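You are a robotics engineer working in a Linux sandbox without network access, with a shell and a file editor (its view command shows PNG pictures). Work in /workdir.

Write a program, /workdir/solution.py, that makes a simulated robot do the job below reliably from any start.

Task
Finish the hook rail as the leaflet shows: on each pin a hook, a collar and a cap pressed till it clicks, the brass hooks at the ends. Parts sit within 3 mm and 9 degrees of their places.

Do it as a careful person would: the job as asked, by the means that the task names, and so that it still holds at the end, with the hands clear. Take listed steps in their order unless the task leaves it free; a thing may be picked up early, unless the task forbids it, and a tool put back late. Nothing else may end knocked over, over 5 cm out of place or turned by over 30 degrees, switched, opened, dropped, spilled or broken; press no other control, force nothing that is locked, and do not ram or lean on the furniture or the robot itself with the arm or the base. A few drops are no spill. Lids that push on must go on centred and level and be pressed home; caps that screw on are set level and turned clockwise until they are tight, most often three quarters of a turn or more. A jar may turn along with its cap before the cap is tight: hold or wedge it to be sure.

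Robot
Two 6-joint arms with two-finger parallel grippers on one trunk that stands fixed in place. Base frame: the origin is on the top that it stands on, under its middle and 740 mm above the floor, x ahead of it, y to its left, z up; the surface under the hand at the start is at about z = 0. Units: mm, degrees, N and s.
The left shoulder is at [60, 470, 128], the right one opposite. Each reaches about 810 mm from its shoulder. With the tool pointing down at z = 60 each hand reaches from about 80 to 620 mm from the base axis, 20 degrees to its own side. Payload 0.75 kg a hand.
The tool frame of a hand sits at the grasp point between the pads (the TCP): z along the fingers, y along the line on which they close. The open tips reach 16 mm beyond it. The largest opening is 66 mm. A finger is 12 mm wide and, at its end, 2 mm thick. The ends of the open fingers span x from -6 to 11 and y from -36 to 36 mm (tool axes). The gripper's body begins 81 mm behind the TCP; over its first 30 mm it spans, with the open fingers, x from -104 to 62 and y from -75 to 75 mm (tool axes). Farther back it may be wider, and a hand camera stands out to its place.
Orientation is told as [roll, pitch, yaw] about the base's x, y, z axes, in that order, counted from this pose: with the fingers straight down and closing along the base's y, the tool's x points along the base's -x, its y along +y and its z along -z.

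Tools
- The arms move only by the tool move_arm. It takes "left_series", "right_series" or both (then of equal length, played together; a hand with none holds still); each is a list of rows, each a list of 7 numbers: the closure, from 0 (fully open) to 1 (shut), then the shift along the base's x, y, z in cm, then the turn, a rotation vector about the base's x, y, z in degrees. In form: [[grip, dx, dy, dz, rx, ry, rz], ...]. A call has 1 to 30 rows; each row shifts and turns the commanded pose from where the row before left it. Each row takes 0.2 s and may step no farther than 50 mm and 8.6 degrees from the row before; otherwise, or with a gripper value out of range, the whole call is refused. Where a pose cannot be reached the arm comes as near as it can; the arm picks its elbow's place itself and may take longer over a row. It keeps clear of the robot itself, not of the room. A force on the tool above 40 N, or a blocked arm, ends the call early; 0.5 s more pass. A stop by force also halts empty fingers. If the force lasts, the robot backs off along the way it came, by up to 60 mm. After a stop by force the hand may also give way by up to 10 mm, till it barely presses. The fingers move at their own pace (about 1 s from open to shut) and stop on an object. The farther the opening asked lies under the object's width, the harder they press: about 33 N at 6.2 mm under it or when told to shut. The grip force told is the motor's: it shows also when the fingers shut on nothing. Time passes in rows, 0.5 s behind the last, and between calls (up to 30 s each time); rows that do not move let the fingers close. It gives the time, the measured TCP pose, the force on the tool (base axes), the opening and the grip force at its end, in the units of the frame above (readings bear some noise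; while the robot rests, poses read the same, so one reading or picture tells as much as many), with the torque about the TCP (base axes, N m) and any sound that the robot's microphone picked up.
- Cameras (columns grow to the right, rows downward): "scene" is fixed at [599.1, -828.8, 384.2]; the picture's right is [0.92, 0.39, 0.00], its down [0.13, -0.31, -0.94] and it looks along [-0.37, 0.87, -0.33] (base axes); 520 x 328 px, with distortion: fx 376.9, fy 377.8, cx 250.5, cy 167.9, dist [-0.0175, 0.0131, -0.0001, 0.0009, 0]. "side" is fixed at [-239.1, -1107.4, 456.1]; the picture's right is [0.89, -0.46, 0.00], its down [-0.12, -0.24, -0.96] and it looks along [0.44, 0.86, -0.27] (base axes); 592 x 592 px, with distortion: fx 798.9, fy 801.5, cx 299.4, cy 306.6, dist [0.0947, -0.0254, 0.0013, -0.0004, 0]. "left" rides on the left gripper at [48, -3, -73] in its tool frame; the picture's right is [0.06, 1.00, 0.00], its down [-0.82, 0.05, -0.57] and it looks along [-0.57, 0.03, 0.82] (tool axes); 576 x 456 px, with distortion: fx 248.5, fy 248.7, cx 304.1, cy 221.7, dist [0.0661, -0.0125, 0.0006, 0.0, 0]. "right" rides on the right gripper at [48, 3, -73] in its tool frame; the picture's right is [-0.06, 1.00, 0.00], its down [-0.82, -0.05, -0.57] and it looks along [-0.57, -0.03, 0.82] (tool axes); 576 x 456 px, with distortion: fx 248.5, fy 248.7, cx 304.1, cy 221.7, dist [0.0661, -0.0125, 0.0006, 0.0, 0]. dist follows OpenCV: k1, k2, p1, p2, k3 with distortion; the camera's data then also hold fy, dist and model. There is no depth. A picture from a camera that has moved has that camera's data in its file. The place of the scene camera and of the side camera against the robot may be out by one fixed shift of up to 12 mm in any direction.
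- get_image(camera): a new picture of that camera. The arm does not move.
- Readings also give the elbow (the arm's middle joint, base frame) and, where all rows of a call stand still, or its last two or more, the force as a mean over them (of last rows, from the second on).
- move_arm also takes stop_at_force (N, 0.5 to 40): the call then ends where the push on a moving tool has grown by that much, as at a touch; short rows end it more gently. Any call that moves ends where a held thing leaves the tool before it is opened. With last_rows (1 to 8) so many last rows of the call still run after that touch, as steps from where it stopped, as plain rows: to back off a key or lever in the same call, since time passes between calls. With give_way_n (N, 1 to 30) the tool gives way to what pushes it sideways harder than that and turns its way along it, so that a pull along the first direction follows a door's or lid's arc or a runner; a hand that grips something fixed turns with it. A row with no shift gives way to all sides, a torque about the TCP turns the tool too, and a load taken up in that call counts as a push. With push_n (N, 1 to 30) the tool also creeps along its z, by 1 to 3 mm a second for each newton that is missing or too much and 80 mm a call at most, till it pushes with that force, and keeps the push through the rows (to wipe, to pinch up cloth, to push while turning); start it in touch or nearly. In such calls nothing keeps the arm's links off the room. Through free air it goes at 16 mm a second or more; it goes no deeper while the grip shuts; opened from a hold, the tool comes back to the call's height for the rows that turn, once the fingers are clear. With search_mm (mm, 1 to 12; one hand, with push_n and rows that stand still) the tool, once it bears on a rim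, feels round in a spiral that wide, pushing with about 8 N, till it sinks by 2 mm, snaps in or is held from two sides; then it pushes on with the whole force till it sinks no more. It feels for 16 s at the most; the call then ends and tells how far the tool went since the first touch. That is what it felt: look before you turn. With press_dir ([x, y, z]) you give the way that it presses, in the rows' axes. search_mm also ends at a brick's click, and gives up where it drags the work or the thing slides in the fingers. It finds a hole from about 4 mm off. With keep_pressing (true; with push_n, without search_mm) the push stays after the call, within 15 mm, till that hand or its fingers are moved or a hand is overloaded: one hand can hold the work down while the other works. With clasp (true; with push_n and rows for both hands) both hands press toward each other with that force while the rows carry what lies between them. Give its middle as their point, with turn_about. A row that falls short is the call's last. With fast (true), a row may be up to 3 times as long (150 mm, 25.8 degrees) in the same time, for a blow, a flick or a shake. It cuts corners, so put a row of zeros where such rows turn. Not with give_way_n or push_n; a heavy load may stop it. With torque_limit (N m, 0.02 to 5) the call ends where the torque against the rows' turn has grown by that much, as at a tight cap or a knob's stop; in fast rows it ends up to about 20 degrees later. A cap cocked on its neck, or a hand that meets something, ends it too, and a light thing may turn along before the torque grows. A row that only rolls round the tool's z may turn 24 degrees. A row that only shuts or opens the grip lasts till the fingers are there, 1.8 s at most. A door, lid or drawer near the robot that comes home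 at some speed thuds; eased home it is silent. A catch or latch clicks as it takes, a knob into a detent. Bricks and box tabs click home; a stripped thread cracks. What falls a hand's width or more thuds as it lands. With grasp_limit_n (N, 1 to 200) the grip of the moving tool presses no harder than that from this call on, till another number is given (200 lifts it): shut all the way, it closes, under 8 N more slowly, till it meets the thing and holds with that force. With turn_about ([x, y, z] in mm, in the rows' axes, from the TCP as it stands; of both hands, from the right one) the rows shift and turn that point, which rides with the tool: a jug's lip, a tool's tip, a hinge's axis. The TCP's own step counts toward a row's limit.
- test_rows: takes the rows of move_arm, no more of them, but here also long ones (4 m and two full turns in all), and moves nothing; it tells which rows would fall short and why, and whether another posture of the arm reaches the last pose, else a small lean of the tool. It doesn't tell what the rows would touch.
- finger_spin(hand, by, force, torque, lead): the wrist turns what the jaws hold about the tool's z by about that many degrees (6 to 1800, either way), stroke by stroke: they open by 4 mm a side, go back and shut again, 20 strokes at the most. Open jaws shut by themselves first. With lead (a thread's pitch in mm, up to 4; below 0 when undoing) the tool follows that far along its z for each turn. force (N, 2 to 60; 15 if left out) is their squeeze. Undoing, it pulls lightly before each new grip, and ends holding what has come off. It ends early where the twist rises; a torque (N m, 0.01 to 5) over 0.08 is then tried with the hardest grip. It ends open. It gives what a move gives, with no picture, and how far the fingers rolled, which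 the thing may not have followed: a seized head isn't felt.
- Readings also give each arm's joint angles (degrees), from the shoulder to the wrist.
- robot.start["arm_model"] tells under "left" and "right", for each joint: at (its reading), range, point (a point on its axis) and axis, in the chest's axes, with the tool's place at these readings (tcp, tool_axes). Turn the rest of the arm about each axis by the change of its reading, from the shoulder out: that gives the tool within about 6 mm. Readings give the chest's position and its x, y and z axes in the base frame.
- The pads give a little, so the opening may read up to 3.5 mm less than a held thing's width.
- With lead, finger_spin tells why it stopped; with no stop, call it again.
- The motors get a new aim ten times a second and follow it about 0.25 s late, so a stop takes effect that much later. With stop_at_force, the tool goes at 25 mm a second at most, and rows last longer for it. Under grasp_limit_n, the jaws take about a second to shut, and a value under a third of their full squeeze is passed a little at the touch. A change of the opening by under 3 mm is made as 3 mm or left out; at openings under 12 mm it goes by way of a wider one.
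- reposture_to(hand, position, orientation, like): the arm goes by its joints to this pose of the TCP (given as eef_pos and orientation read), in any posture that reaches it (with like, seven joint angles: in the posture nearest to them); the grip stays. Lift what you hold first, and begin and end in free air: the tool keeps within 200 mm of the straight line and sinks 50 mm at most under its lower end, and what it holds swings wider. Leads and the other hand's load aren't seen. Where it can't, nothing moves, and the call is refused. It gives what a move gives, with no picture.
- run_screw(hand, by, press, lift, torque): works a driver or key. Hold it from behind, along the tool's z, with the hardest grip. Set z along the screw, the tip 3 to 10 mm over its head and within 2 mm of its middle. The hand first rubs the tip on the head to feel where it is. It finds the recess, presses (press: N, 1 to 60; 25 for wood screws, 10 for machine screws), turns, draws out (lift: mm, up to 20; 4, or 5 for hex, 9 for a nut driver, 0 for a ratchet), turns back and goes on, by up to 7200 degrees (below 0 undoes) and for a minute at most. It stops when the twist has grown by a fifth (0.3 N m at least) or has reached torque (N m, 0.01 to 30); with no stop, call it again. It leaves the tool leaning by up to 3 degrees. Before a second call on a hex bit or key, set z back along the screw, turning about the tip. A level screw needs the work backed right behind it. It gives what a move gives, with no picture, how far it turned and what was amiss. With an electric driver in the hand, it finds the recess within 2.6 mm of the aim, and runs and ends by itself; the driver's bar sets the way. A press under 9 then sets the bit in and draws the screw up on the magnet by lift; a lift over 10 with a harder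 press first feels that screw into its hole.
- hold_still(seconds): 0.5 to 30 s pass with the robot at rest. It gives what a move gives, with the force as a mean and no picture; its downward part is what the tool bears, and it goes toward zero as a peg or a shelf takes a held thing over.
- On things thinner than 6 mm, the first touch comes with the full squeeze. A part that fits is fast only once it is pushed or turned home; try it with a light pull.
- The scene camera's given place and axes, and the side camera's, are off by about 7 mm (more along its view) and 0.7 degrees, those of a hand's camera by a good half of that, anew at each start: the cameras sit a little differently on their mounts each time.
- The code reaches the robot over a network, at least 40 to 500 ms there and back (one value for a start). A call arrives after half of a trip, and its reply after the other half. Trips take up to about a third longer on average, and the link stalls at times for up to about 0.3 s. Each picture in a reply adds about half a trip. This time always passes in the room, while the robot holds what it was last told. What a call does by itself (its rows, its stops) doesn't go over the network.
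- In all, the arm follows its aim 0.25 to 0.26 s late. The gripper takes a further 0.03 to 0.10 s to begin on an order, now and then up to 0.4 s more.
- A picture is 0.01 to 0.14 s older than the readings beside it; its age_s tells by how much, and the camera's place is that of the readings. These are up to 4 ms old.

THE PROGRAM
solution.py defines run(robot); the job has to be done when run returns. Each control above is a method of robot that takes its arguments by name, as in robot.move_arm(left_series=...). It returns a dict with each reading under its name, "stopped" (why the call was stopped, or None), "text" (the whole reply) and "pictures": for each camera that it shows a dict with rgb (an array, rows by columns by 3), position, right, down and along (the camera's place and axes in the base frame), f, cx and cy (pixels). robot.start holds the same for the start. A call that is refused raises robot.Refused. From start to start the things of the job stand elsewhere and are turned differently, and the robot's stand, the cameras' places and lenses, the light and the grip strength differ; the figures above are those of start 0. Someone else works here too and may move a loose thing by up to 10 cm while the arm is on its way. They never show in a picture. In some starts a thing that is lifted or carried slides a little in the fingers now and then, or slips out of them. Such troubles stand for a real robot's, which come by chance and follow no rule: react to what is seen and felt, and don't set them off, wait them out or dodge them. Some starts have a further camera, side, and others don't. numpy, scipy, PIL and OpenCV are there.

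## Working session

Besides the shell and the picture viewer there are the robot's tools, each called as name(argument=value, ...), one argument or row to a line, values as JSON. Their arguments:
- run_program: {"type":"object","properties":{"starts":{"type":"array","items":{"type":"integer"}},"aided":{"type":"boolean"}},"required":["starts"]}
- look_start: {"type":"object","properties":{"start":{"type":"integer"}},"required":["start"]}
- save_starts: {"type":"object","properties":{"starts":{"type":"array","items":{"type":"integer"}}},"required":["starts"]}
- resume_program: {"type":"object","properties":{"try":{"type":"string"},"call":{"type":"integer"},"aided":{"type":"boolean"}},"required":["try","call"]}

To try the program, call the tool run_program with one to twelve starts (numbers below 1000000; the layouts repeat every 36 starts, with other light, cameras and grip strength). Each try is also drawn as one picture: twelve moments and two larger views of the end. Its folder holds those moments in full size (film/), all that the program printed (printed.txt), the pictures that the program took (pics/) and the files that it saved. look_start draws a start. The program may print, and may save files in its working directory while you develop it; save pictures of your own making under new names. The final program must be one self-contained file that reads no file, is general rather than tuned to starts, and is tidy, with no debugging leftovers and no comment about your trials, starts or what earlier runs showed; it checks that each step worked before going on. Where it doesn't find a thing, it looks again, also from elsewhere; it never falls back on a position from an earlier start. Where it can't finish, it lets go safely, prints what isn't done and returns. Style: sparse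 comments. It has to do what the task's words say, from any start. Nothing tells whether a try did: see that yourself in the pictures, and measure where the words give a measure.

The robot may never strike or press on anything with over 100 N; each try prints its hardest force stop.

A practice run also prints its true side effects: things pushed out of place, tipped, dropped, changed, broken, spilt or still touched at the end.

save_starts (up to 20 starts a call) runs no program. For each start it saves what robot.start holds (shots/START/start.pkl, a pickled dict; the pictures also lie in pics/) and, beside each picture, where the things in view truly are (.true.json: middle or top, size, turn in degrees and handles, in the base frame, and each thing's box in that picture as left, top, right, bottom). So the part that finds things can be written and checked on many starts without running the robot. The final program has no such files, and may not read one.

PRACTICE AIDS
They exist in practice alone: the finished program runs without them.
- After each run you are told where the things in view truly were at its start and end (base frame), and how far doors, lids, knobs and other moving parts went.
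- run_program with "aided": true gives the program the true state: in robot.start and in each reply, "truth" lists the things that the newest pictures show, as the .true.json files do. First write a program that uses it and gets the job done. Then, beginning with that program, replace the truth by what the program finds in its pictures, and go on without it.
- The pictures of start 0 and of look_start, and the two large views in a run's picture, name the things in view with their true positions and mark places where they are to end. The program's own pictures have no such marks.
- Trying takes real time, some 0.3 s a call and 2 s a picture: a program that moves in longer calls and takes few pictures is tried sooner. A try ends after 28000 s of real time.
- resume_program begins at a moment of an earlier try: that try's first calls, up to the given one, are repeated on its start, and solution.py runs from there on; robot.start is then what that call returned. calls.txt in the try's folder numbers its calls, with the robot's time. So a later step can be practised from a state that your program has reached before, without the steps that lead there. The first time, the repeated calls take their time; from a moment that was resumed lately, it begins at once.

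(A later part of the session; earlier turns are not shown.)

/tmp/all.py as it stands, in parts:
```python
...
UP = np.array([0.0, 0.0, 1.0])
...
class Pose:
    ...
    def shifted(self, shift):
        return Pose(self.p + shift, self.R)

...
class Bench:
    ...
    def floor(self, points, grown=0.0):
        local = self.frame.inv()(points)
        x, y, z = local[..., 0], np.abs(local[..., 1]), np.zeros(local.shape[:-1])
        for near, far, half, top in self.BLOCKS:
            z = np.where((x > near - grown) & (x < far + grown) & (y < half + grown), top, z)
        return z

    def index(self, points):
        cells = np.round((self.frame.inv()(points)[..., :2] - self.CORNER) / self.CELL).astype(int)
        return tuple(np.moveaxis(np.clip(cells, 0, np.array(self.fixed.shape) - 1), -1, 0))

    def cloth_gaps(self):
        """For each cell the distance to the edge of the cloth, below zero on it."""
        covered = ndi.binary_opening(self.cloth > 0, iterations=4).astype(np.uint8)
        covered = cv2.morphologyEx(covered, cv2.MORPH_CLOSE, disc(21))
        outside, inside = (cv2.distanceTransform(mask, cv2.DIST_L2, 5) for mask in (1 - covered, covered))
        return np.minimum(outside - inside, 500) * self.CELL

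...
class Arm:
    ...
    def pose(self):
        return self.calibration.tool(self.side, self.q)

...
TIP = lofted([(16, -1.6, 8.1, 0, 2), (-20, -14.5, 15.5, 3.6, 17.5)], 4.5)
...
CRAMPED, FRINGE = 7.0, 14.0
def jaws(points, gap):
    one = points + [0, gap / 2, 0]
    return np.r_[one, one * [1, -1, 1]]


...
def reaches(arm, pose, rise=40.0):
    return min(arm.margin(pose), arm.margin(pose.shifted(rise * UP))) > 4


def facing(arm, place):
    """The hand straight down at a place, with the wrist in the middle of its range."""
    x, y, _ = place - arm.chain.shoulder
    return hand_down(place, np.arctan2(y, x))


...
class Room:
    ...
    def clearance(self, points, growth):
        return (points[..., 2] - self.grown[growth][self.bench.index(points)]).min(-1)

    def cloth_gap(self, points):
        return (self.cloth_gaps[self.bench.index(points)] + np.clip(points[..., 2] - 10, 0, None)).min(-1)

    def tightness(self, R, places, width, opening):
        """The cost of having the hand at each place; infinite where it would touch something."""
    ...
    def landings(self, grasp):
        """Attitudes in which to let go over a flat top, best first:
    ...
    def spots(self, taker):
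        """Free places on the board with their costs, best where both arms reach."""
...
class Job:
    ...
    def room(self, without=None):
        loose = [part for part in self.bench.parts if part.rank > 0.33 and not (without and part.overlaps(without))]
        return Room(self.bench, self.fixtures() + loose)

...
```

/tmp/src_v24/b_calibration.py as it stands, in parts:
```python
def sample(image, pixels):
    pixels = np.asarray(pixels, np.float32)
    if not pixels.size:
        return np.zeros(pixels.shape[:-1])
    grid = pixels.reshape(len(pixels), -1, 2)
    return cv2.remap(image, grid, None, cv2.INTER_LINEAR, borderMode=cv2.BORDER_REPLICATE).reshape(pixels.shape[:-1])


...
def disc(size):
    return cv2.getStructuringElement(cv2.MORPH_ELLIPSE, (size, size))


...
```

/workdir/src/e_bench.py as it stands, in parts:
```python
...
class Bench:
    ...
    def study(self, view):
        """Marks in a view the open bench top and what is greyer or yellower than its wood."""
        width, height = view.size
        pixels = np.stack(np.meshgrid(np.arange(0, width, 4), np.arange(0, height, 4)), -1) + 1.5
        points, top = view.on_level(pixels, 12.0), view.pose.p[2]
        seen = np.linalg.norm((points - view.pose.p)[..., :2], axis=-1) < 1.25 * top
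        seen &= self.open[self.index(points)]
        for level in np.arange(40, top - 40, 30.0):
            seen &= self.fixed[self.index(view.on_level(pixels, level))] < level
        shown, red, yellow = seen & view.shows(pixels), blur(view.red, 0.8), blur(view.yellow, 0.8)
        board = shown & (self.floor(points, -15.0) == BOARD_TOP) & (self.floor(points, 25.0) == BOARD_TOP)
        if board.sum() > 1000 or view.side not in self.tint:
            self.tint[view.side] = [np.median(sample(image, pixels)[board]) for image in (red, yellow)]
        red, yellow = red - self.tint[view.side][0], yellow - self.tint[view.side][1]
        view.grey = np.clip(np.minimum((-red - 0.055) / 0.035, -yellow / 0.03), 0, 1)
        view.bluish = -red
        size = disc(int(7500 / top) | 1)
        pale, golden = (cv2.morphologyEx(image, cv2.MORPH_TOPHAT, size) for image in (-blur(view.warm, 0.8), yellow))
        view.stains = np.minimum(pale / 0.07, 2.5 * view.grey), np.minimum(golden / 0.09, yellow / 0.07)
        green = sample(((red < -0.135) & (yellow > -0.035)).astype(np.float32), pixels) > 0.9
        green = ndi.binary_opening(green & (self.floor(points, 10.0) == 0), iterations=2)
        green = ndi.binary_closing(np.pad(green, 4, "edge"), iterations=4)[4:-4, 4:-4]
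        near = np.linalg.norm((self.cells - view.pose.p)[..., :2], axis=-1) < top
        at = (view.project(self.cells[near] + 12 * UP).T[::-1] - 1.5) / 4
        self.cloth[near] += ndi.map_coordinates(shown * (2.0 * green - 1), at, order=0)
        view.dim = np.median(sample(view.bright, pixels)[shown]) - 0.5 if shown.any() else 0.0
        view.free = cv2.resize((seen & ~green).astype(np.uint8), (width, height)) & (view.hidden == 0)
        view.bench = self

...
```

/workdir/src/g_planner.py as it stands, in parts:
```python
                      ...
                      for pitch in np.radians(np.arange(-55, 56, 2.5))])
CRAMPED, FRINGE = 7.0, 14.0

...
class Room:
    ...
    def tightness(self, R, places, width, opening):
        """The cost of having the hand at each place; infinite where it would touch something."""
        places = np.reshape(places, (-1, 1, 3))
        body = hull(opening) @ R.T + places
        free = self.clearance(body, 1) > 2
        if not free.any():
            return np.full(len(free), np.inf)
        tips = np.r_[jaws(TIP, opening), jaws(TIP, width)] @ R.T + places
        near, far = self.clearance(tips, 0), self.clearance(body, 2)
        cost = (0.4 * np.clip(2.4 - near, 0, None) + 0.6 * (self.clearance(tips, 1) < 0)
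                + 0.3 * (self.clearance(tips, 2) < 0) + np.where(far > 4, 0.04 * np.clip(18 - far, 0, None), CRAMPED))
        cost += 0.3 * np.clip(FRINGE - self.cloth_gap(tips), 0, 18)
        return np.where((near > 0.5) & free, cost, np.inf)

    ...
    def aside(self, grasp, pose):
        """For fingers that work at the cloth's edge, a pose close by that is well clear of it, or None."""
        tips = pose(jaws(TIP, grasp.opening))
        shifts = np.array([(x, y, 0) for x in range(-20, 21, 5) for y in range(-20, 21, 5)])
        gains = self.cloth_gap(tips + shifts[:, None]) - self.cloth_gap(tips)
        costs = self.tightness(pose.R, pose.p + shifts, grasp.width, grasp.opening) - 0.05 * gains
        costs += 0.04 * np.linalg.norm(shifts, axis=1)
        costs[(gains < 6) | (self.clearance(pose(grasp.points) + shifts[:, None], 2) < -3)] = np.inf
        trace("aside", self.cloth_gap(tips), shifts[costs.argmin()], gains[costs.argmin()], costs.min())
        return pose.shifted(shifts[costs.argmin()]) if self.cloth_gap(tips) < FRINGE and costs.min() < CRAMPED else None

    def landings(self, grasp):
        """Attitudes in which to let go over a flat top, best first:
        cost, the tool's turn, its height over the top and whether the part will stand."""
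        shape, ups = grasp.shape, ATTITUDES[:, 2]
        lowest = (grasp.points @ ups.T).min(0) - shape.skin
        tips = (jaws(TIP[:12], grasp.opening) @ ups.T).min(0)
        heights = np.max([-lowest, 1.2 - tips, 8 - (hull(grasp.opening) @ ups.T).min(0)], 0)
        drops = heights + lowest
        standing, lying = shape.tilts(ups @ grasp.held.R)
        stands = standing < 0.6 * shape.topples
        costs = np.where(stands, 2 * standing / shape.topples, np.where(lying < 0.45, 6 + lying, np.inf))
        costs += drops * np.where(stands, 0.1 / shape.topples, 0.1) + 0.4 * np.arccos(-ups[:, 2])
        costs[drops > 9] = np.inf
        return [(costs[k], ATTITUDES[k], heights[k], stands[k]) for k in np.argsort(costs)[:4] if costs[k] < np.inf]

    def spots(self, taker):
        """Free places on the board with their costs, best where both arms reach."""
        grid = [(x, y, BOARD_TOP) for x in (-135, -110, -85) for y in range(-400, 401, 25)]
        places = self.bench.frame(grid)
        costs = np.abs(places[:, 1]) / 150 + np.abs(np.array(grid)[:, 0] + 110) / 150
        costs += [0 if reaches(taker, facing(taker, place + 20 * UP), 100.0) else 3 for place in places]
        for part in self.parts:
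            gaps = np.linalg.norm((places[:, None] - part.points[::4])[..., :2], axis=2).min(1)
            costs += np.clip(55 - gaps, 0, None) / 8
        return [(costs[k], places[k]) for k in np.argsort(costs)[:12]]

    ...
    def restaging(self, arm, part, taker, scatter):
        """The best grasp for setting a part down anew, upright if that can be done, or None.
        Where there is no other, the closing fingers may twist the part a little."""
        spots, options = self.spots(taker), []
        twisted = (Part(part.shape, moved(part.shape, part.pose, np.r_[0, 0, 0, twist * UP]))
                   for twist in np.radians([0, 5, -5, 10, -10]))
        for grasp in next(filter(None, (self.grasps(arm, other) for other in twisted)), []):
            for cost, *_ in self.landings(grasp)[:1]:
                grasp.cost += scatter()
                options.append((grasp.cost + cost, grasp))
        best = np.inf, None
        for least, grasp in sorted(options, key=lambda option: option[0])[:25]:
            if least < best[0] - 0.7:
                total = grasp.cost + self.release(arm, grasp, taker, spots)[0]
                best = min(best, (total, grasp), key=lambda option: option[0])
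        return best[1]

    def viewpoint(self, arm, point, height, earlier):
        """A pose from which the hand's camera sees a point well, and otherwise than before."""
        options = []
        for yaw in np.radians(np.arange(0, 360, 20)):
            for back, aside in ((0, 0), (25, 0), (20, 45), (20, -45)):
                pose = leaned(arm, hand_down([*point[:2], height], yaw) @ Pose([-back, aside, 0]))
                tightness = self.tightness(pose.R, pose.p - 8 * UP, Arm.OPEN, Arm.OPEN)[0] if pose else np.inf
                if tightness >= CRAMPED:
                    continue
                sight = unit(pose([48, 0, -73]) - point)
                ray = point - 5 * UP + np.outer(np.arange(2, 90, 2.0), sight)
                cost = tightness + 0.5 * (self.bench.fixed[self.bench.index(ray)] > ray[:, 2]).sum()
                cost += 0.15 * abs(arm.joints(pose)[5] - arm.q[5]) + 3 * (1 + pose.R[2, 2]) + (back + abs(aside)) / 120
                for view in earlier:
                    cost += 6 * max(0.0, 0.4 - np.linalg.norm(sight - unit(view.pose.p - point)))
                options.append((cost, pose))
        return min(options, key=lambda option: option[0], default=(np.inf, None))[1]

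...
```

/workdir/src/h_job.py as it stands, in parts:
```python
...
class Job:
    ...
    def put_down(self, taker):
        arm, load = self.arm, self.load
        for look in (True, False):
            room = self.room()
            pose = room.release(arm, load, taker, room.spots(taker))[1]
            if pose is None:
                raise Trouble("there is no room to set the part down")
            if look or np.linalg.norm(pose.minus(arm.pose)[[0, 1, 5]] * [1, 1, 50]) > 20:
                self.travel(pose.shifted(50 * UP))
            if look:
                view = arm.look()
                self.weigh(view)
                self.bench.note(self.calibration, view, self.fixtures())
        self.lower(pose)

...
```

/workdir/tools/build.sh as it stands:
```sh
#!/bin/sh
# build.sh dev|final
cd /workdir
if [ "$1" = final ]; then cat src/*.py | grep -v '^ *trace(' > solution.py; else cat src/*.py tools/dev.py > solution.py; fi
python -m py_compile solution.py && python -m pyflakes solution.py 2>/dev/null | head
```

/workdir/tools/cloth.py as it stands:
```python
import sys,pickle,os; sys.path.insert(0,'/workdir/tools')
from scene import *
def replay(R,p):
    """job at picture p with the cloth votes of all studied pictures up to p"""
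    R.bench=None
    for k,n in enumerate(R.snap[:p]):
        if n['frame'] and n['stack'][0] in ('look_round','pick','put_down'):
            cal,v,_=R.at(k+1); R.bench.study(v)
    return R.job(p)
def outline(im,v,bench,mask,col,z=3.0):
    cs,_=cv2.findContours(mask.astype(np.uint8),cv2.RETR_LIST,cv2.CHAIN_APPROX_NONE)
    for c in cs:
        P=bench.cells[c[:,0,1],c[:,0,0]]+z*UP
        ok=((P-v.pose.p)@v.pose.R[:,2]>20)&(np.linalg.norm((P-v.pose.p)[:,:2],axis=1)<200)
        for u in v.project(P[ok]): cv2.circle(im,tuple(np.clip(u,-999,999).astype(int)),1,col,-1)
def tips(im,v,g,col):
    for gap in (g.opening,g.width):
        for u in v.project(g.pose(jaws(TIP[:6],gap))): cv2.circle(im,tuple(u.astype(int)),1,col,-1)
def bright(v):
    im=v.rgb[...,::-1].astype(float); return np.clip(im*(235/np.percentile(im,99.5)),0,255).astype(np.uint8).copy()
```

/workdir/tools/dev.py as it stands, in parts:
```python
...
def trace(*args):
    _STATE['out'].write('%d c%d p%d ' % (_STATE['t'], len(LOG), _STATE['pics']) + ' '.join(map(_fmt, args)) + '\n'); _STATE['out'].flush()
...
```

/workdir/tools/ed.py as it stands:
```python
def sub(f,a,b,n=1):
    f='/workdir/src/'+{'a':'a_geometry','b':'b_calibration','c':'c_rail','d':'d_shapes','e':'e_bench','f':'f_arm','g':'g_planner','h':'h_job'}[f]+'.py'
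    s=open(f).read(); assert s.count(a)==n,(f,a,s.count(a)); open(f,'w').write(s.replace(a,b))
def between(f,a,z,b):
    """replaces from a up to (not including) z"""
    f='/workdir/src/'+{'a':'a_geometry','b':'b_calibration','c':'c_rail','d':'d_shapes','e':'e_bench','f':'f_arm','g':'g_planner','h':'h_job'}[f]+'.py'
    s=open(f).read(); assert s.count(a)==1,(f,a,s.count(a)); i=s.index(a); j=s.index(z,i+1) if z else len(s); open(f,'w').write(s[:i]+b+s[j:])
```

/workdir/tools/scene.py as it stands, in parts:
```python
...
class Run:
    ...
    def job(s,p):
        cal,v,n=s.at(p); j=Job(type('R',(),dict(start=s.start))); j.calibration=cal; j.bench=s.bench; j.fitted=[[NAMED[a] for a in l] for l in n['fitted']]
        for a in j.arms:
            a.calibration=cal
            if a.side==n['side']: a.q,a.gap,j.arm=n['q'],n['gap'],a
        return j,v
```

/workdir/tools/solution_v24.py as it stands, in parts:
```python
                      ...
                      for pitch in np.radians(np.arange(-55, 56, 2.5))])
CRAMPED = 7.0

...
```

View /tmp/m.png

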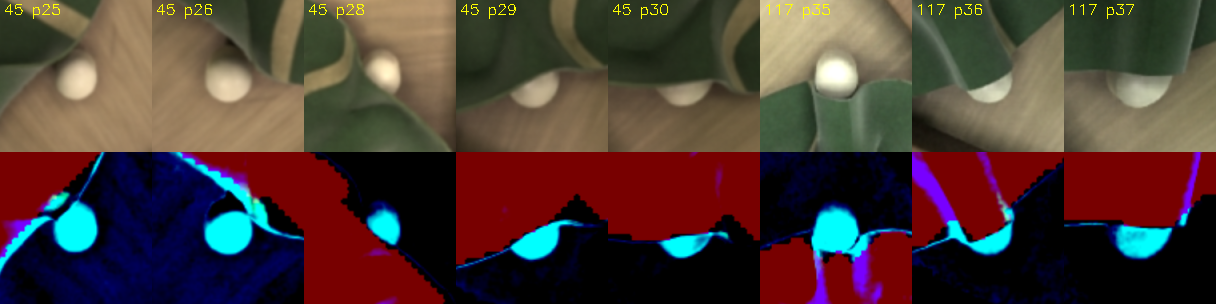

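```bash
cd /workdir; python - <<'E'
import sys; sys.path.insert(0,'tools')
from ed import *
sub('e','''        green = sample(((red < -0.135) & (yellow > -0.035)).astype(np.float32), pixels) > 0.9
        green = ndi.binary_opening(green & (self.floor(points, 10.0) == 0), iterations=2)
''','''        greenish = ((red < -0.135) & (yellow > -0.035)).astype(np.uint8)
        green = (sample(greenish.astype(np.float32), pixels) > 0.9) & (self.floor(points, 10.0) == 0)
        green = ndi.binary_opening(green, iterations=2)
''')
sub('e','''        view.free = cv2.resize(''','''        view.hidden |= cv2.dilate(cv2.resize(green.astype(np.uint8), (width, height)), disc(11)) & greenish
        view.free = cv2.resize(''')
sub('g','''                for view in earlier:
''','''                cost += 0.12 * np.clip(16 - self.cloth_gaps[self.bench.index(point + 30 * sight)], 0, 25)
                for view in earlier:
''')
sub('g','''    def spots(self, taker):''','''    def spots(self, giver, taker):''')
sub('g','''        costs += [0 if reaches(taker, facing(taker, place + 20 * UP), 100.0) else 3 for place in places]
''','''        for arm, rise, cost in ((giver, 70.0, 4), (taker, 100.0, 3)):
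            costs += [0 if reaches(arm, facing(arm, place + 20 * UP), rise) else cost for place in places]
''')
sub('g','self.spots(taker), []','self.spots(arm, taker), []')
sub('h','room.spots(taker)','room.spots(arm, taker)')
between('g','        tips = pose(jaws(TIP, grasp.opening))','    def landings(','''        tips = pose(jaws(TIP, grasp.opening))
        if self.cloth_gap(tips) > 10:
            return None
        shifts = np.array([(x, y, 0) for x in range(-20, 21, 5) for y in range(-20, 21, 5)])
        gains = self.cloth_gap(tips + shifts[:, None]) - self.cloth_gap(tips)
        costs = self.tightness(pose.R, pose.p + shifts, grasp.width, grasp.opening) - 0.05 * gains
        costs += 0.04 * np.linalg.norm(shifts, axis=1)
        costs[(gains < 6) | (self.clearance(pose(grasp.points) + shifts[:, None], 2) < -3)] = np.inf
        trace("aside", self.cloth_gap(tips), shifts[costs.argmin()], gains[costs.argmin()], costs.min())
        return pose.shifted(shifts[costs.argmin()]) if costs.min() < CRAMPED else None

''')
sub('g','np.clip(FRINGE - self.cloth_gap(tips), 0, 18)','np.clip(14 - self.cloth_gap(tips), 0, 18)')
sub('g','CRAMPED, FRINGE = 7.0, 14.0','CRAMPED = 7.0')
E
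grep -n "hidden" src/b_calibration.py src/c_rail.py | head; tools/build.sh dev; OMP_NUM_THREADS=1 python /tmp/t4.py
cat > /tmp/t5.py <<'E'
import sys; sys.path.insert(0,'/workdir/tools')
from cloth import *
R=Run('029_start81'); j,v=R.job(35); room=j.room()
for g,t in ((1,0),(0,1),(0,0),(1,1)): print(g,t,[(round(c,1),tuple(p[:2].round())) for c,p in room.spots(j.arms[g],j.arms[t])])
E
OMP_NUM_THREADS=1 python /tmp/t5.py | sed 's/np.float64//g'; tools/build.sh final
```

```text
src/b_calibration.py:61:        self.pose = self.mount = self.hidden = self.bench = None
src/b_calibration.py:86:        return ((pixels > 3) & (pixels < self.size - 4)).all(-1) & (sample(self.hidden, pixels) == 0)
src/c_rail.py:142:    view.hidden = cv2.dilate(mask, disc(7))
45 25 score 0.61 share 0.78 explained 0.85 looks 0.85 grey 1.00 bluish 0.108 yellow -0.055
45 26 score 0.34 share 0.67 explained 0.71 looks 0.62 grey 0.86 bluish 0.109 yellow -0.050
45 28 score 0.86 share 0.87 explained 0.99 looks 1.00 grey 0.81 bluish 0.099 yellow -0.031
45 29 score 0.70 share 0.75 explained 0.95 looks 0.97 grey 0.99 bluish 0.106 yellow -0.047
45 30 score 0.68 share 0.75 explained 0.94 looks 0.94 grey 0.91 bluish 0.111 yellow -0.034
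117 35 score 0.65 share 0.70 explained 0.88 looks 1.00 grey 0.97 bluish 0.098 yellow -0.057
117 36 score 0.72 share 0.83 explained 0.79 looks 0.99 grey 1.00 bluish 0.102 yellow -0.056
117 37 score 0.88 share 0.91 explained 0.94 looks 1.00 grey 0.92 bluish 0.095 yellow -0.044
1 0 [((3.8), ((257.0), (-116.0))), ((3.9), ((232.0), (-116.0))), ((3.9), ((257.0), (-141.0))), ((3.9), ((282.0), (-116.0))), ((4.0), ((233.0), (59.0))), ((4.1), ((232.0), (-141.0))), ((4.1), ((282.0), (-141.0))), ((4.2), ((282.0), (-16.0))), ((4.2), ((282.0), (-91.0))), ((4.3), ((232.0), (-166.0))), ((4.6), ((232.0), (-91.0))), ((4.7), ((282.0), (9.0)))]
0 1 [((3.7), ((258.0), (109.0))), ((3.9), ((283.0), (109.0))), ((3.9), ((258.0), (134.0))), ((3.9), ((233.0), (109.0))), ((4.0), ((233.0), (59.0))), ((4.1), ((283.0), (134.0))), ((4.1), ((258.0), (159.0))), ((4.1), ((233.0), (134.0))), ((4.1), ((232.0), (-66.0))), ((4.2), ((282.0), (-16.0))), ((4.2), ((283.0), (159.0))), ((4.2), ((258.0), (184.0)))]
0 0 [((0.7), ((258.0), (109.0))), ((0.9), ((283.0), (109.0))), ((0.9), ((258.0), (134.0))), ((0.9), ((233.0), (109.0))), ((1.1), ((283.0), (134.0))), ((1.1), ((258.0), (159.0))), ((1.1), ((233.0), (134.0))), ((1.2), ((283.0), (159.0))), ((1.2), ((258.0), (184.0))), ((1.2), ((233.0), (159.0))), ((1.4), ((283.0), (184.0))), ((1.4), ((258.0), (209.0)))]
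1 1 [((0.8), ((257.0), (-116.0))), ((0.9), ((232.0), (-116.0))), ((0.9), ((257.0), (-141.0))), ((0.9), ((282.0), (-116.0))), ((1.1), ((232.0), (-141.0))), ((1.1), ((282.0), (-141.0))), ((1.2), ((282.0), (-91.0))), ((1.3), ((232.0), (-166.0))), ((1.6), ((232.0), (-91.0))), ((1.9), ((232.0), (-266.0))), ((1.9), ((257.0), (-291.0))), ((2.0), ((257.0), (-91.0)))]
```

```bash
cd /workdir; python - <<'E'
import sys; sys.path.insert(0,'tools')
from ed import *
sub('g','((giver, 70.0, 4), (taker, 100.0, 3))','((giver, 70.0, 7), (taker, 100.0, 5))')
E
tools/build.sh dev; OMP_NUM_THREADS=1 python /tmp/t5.py | sed 's/np.float64//g' | cut -c1-200; tools/build.sh final; cp solution.py tools/solution_v30.py; awk 'length>120' solution.py; grep -c "trace(" solution.py
```

```text
1 0 [((4.0), ((233.0), (59.0))), ((4.2), ((282.0), (-16.0))), ((4.7), ((282.0), (9.0))), ((4.8), ((282.0), (-41.0))), ((4.9), ((232.0), (9.0))), ((5.0), ((232.0), (-16.0))), ((5.0), ((233.0), (34.0)))
0 1 [((4.0), ((233.0), (59.0))), ((4.1), ((232.0), (-66.0))), ((4.2), ((282.0), (-16.0))), ((4.7), ((282.0), (9.0))), ((4.8), ((282.0), (-41.0))), ((4.9), ((232.0), (9.0))), ((5.0), ((232.0), (-16.0))
0 0 [((0.7), ((258.0), (109.0))), ((0.9), ((283.0), (109.0))), ((0.9), ((258.0), (134.0))), ((0.9), ((233.0), (109.0))), ((1.1), ((283.0), (134.0))), ((1.1), ((258.0), (159.0))), ((1.1), ((233.0), (13
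1 1 [((0.8), ((257.0), (-116.0))), ((0.9), ((232.0), (-116.0))), ((0.9), ((257.0), (-141.0))), ((0.9), ((282.0), (-116.0))), ((1.1), ((232.0), (-141.0))), ((1.1), ((282.0), (-141.0))), ((1.2), ((282.0
0
```

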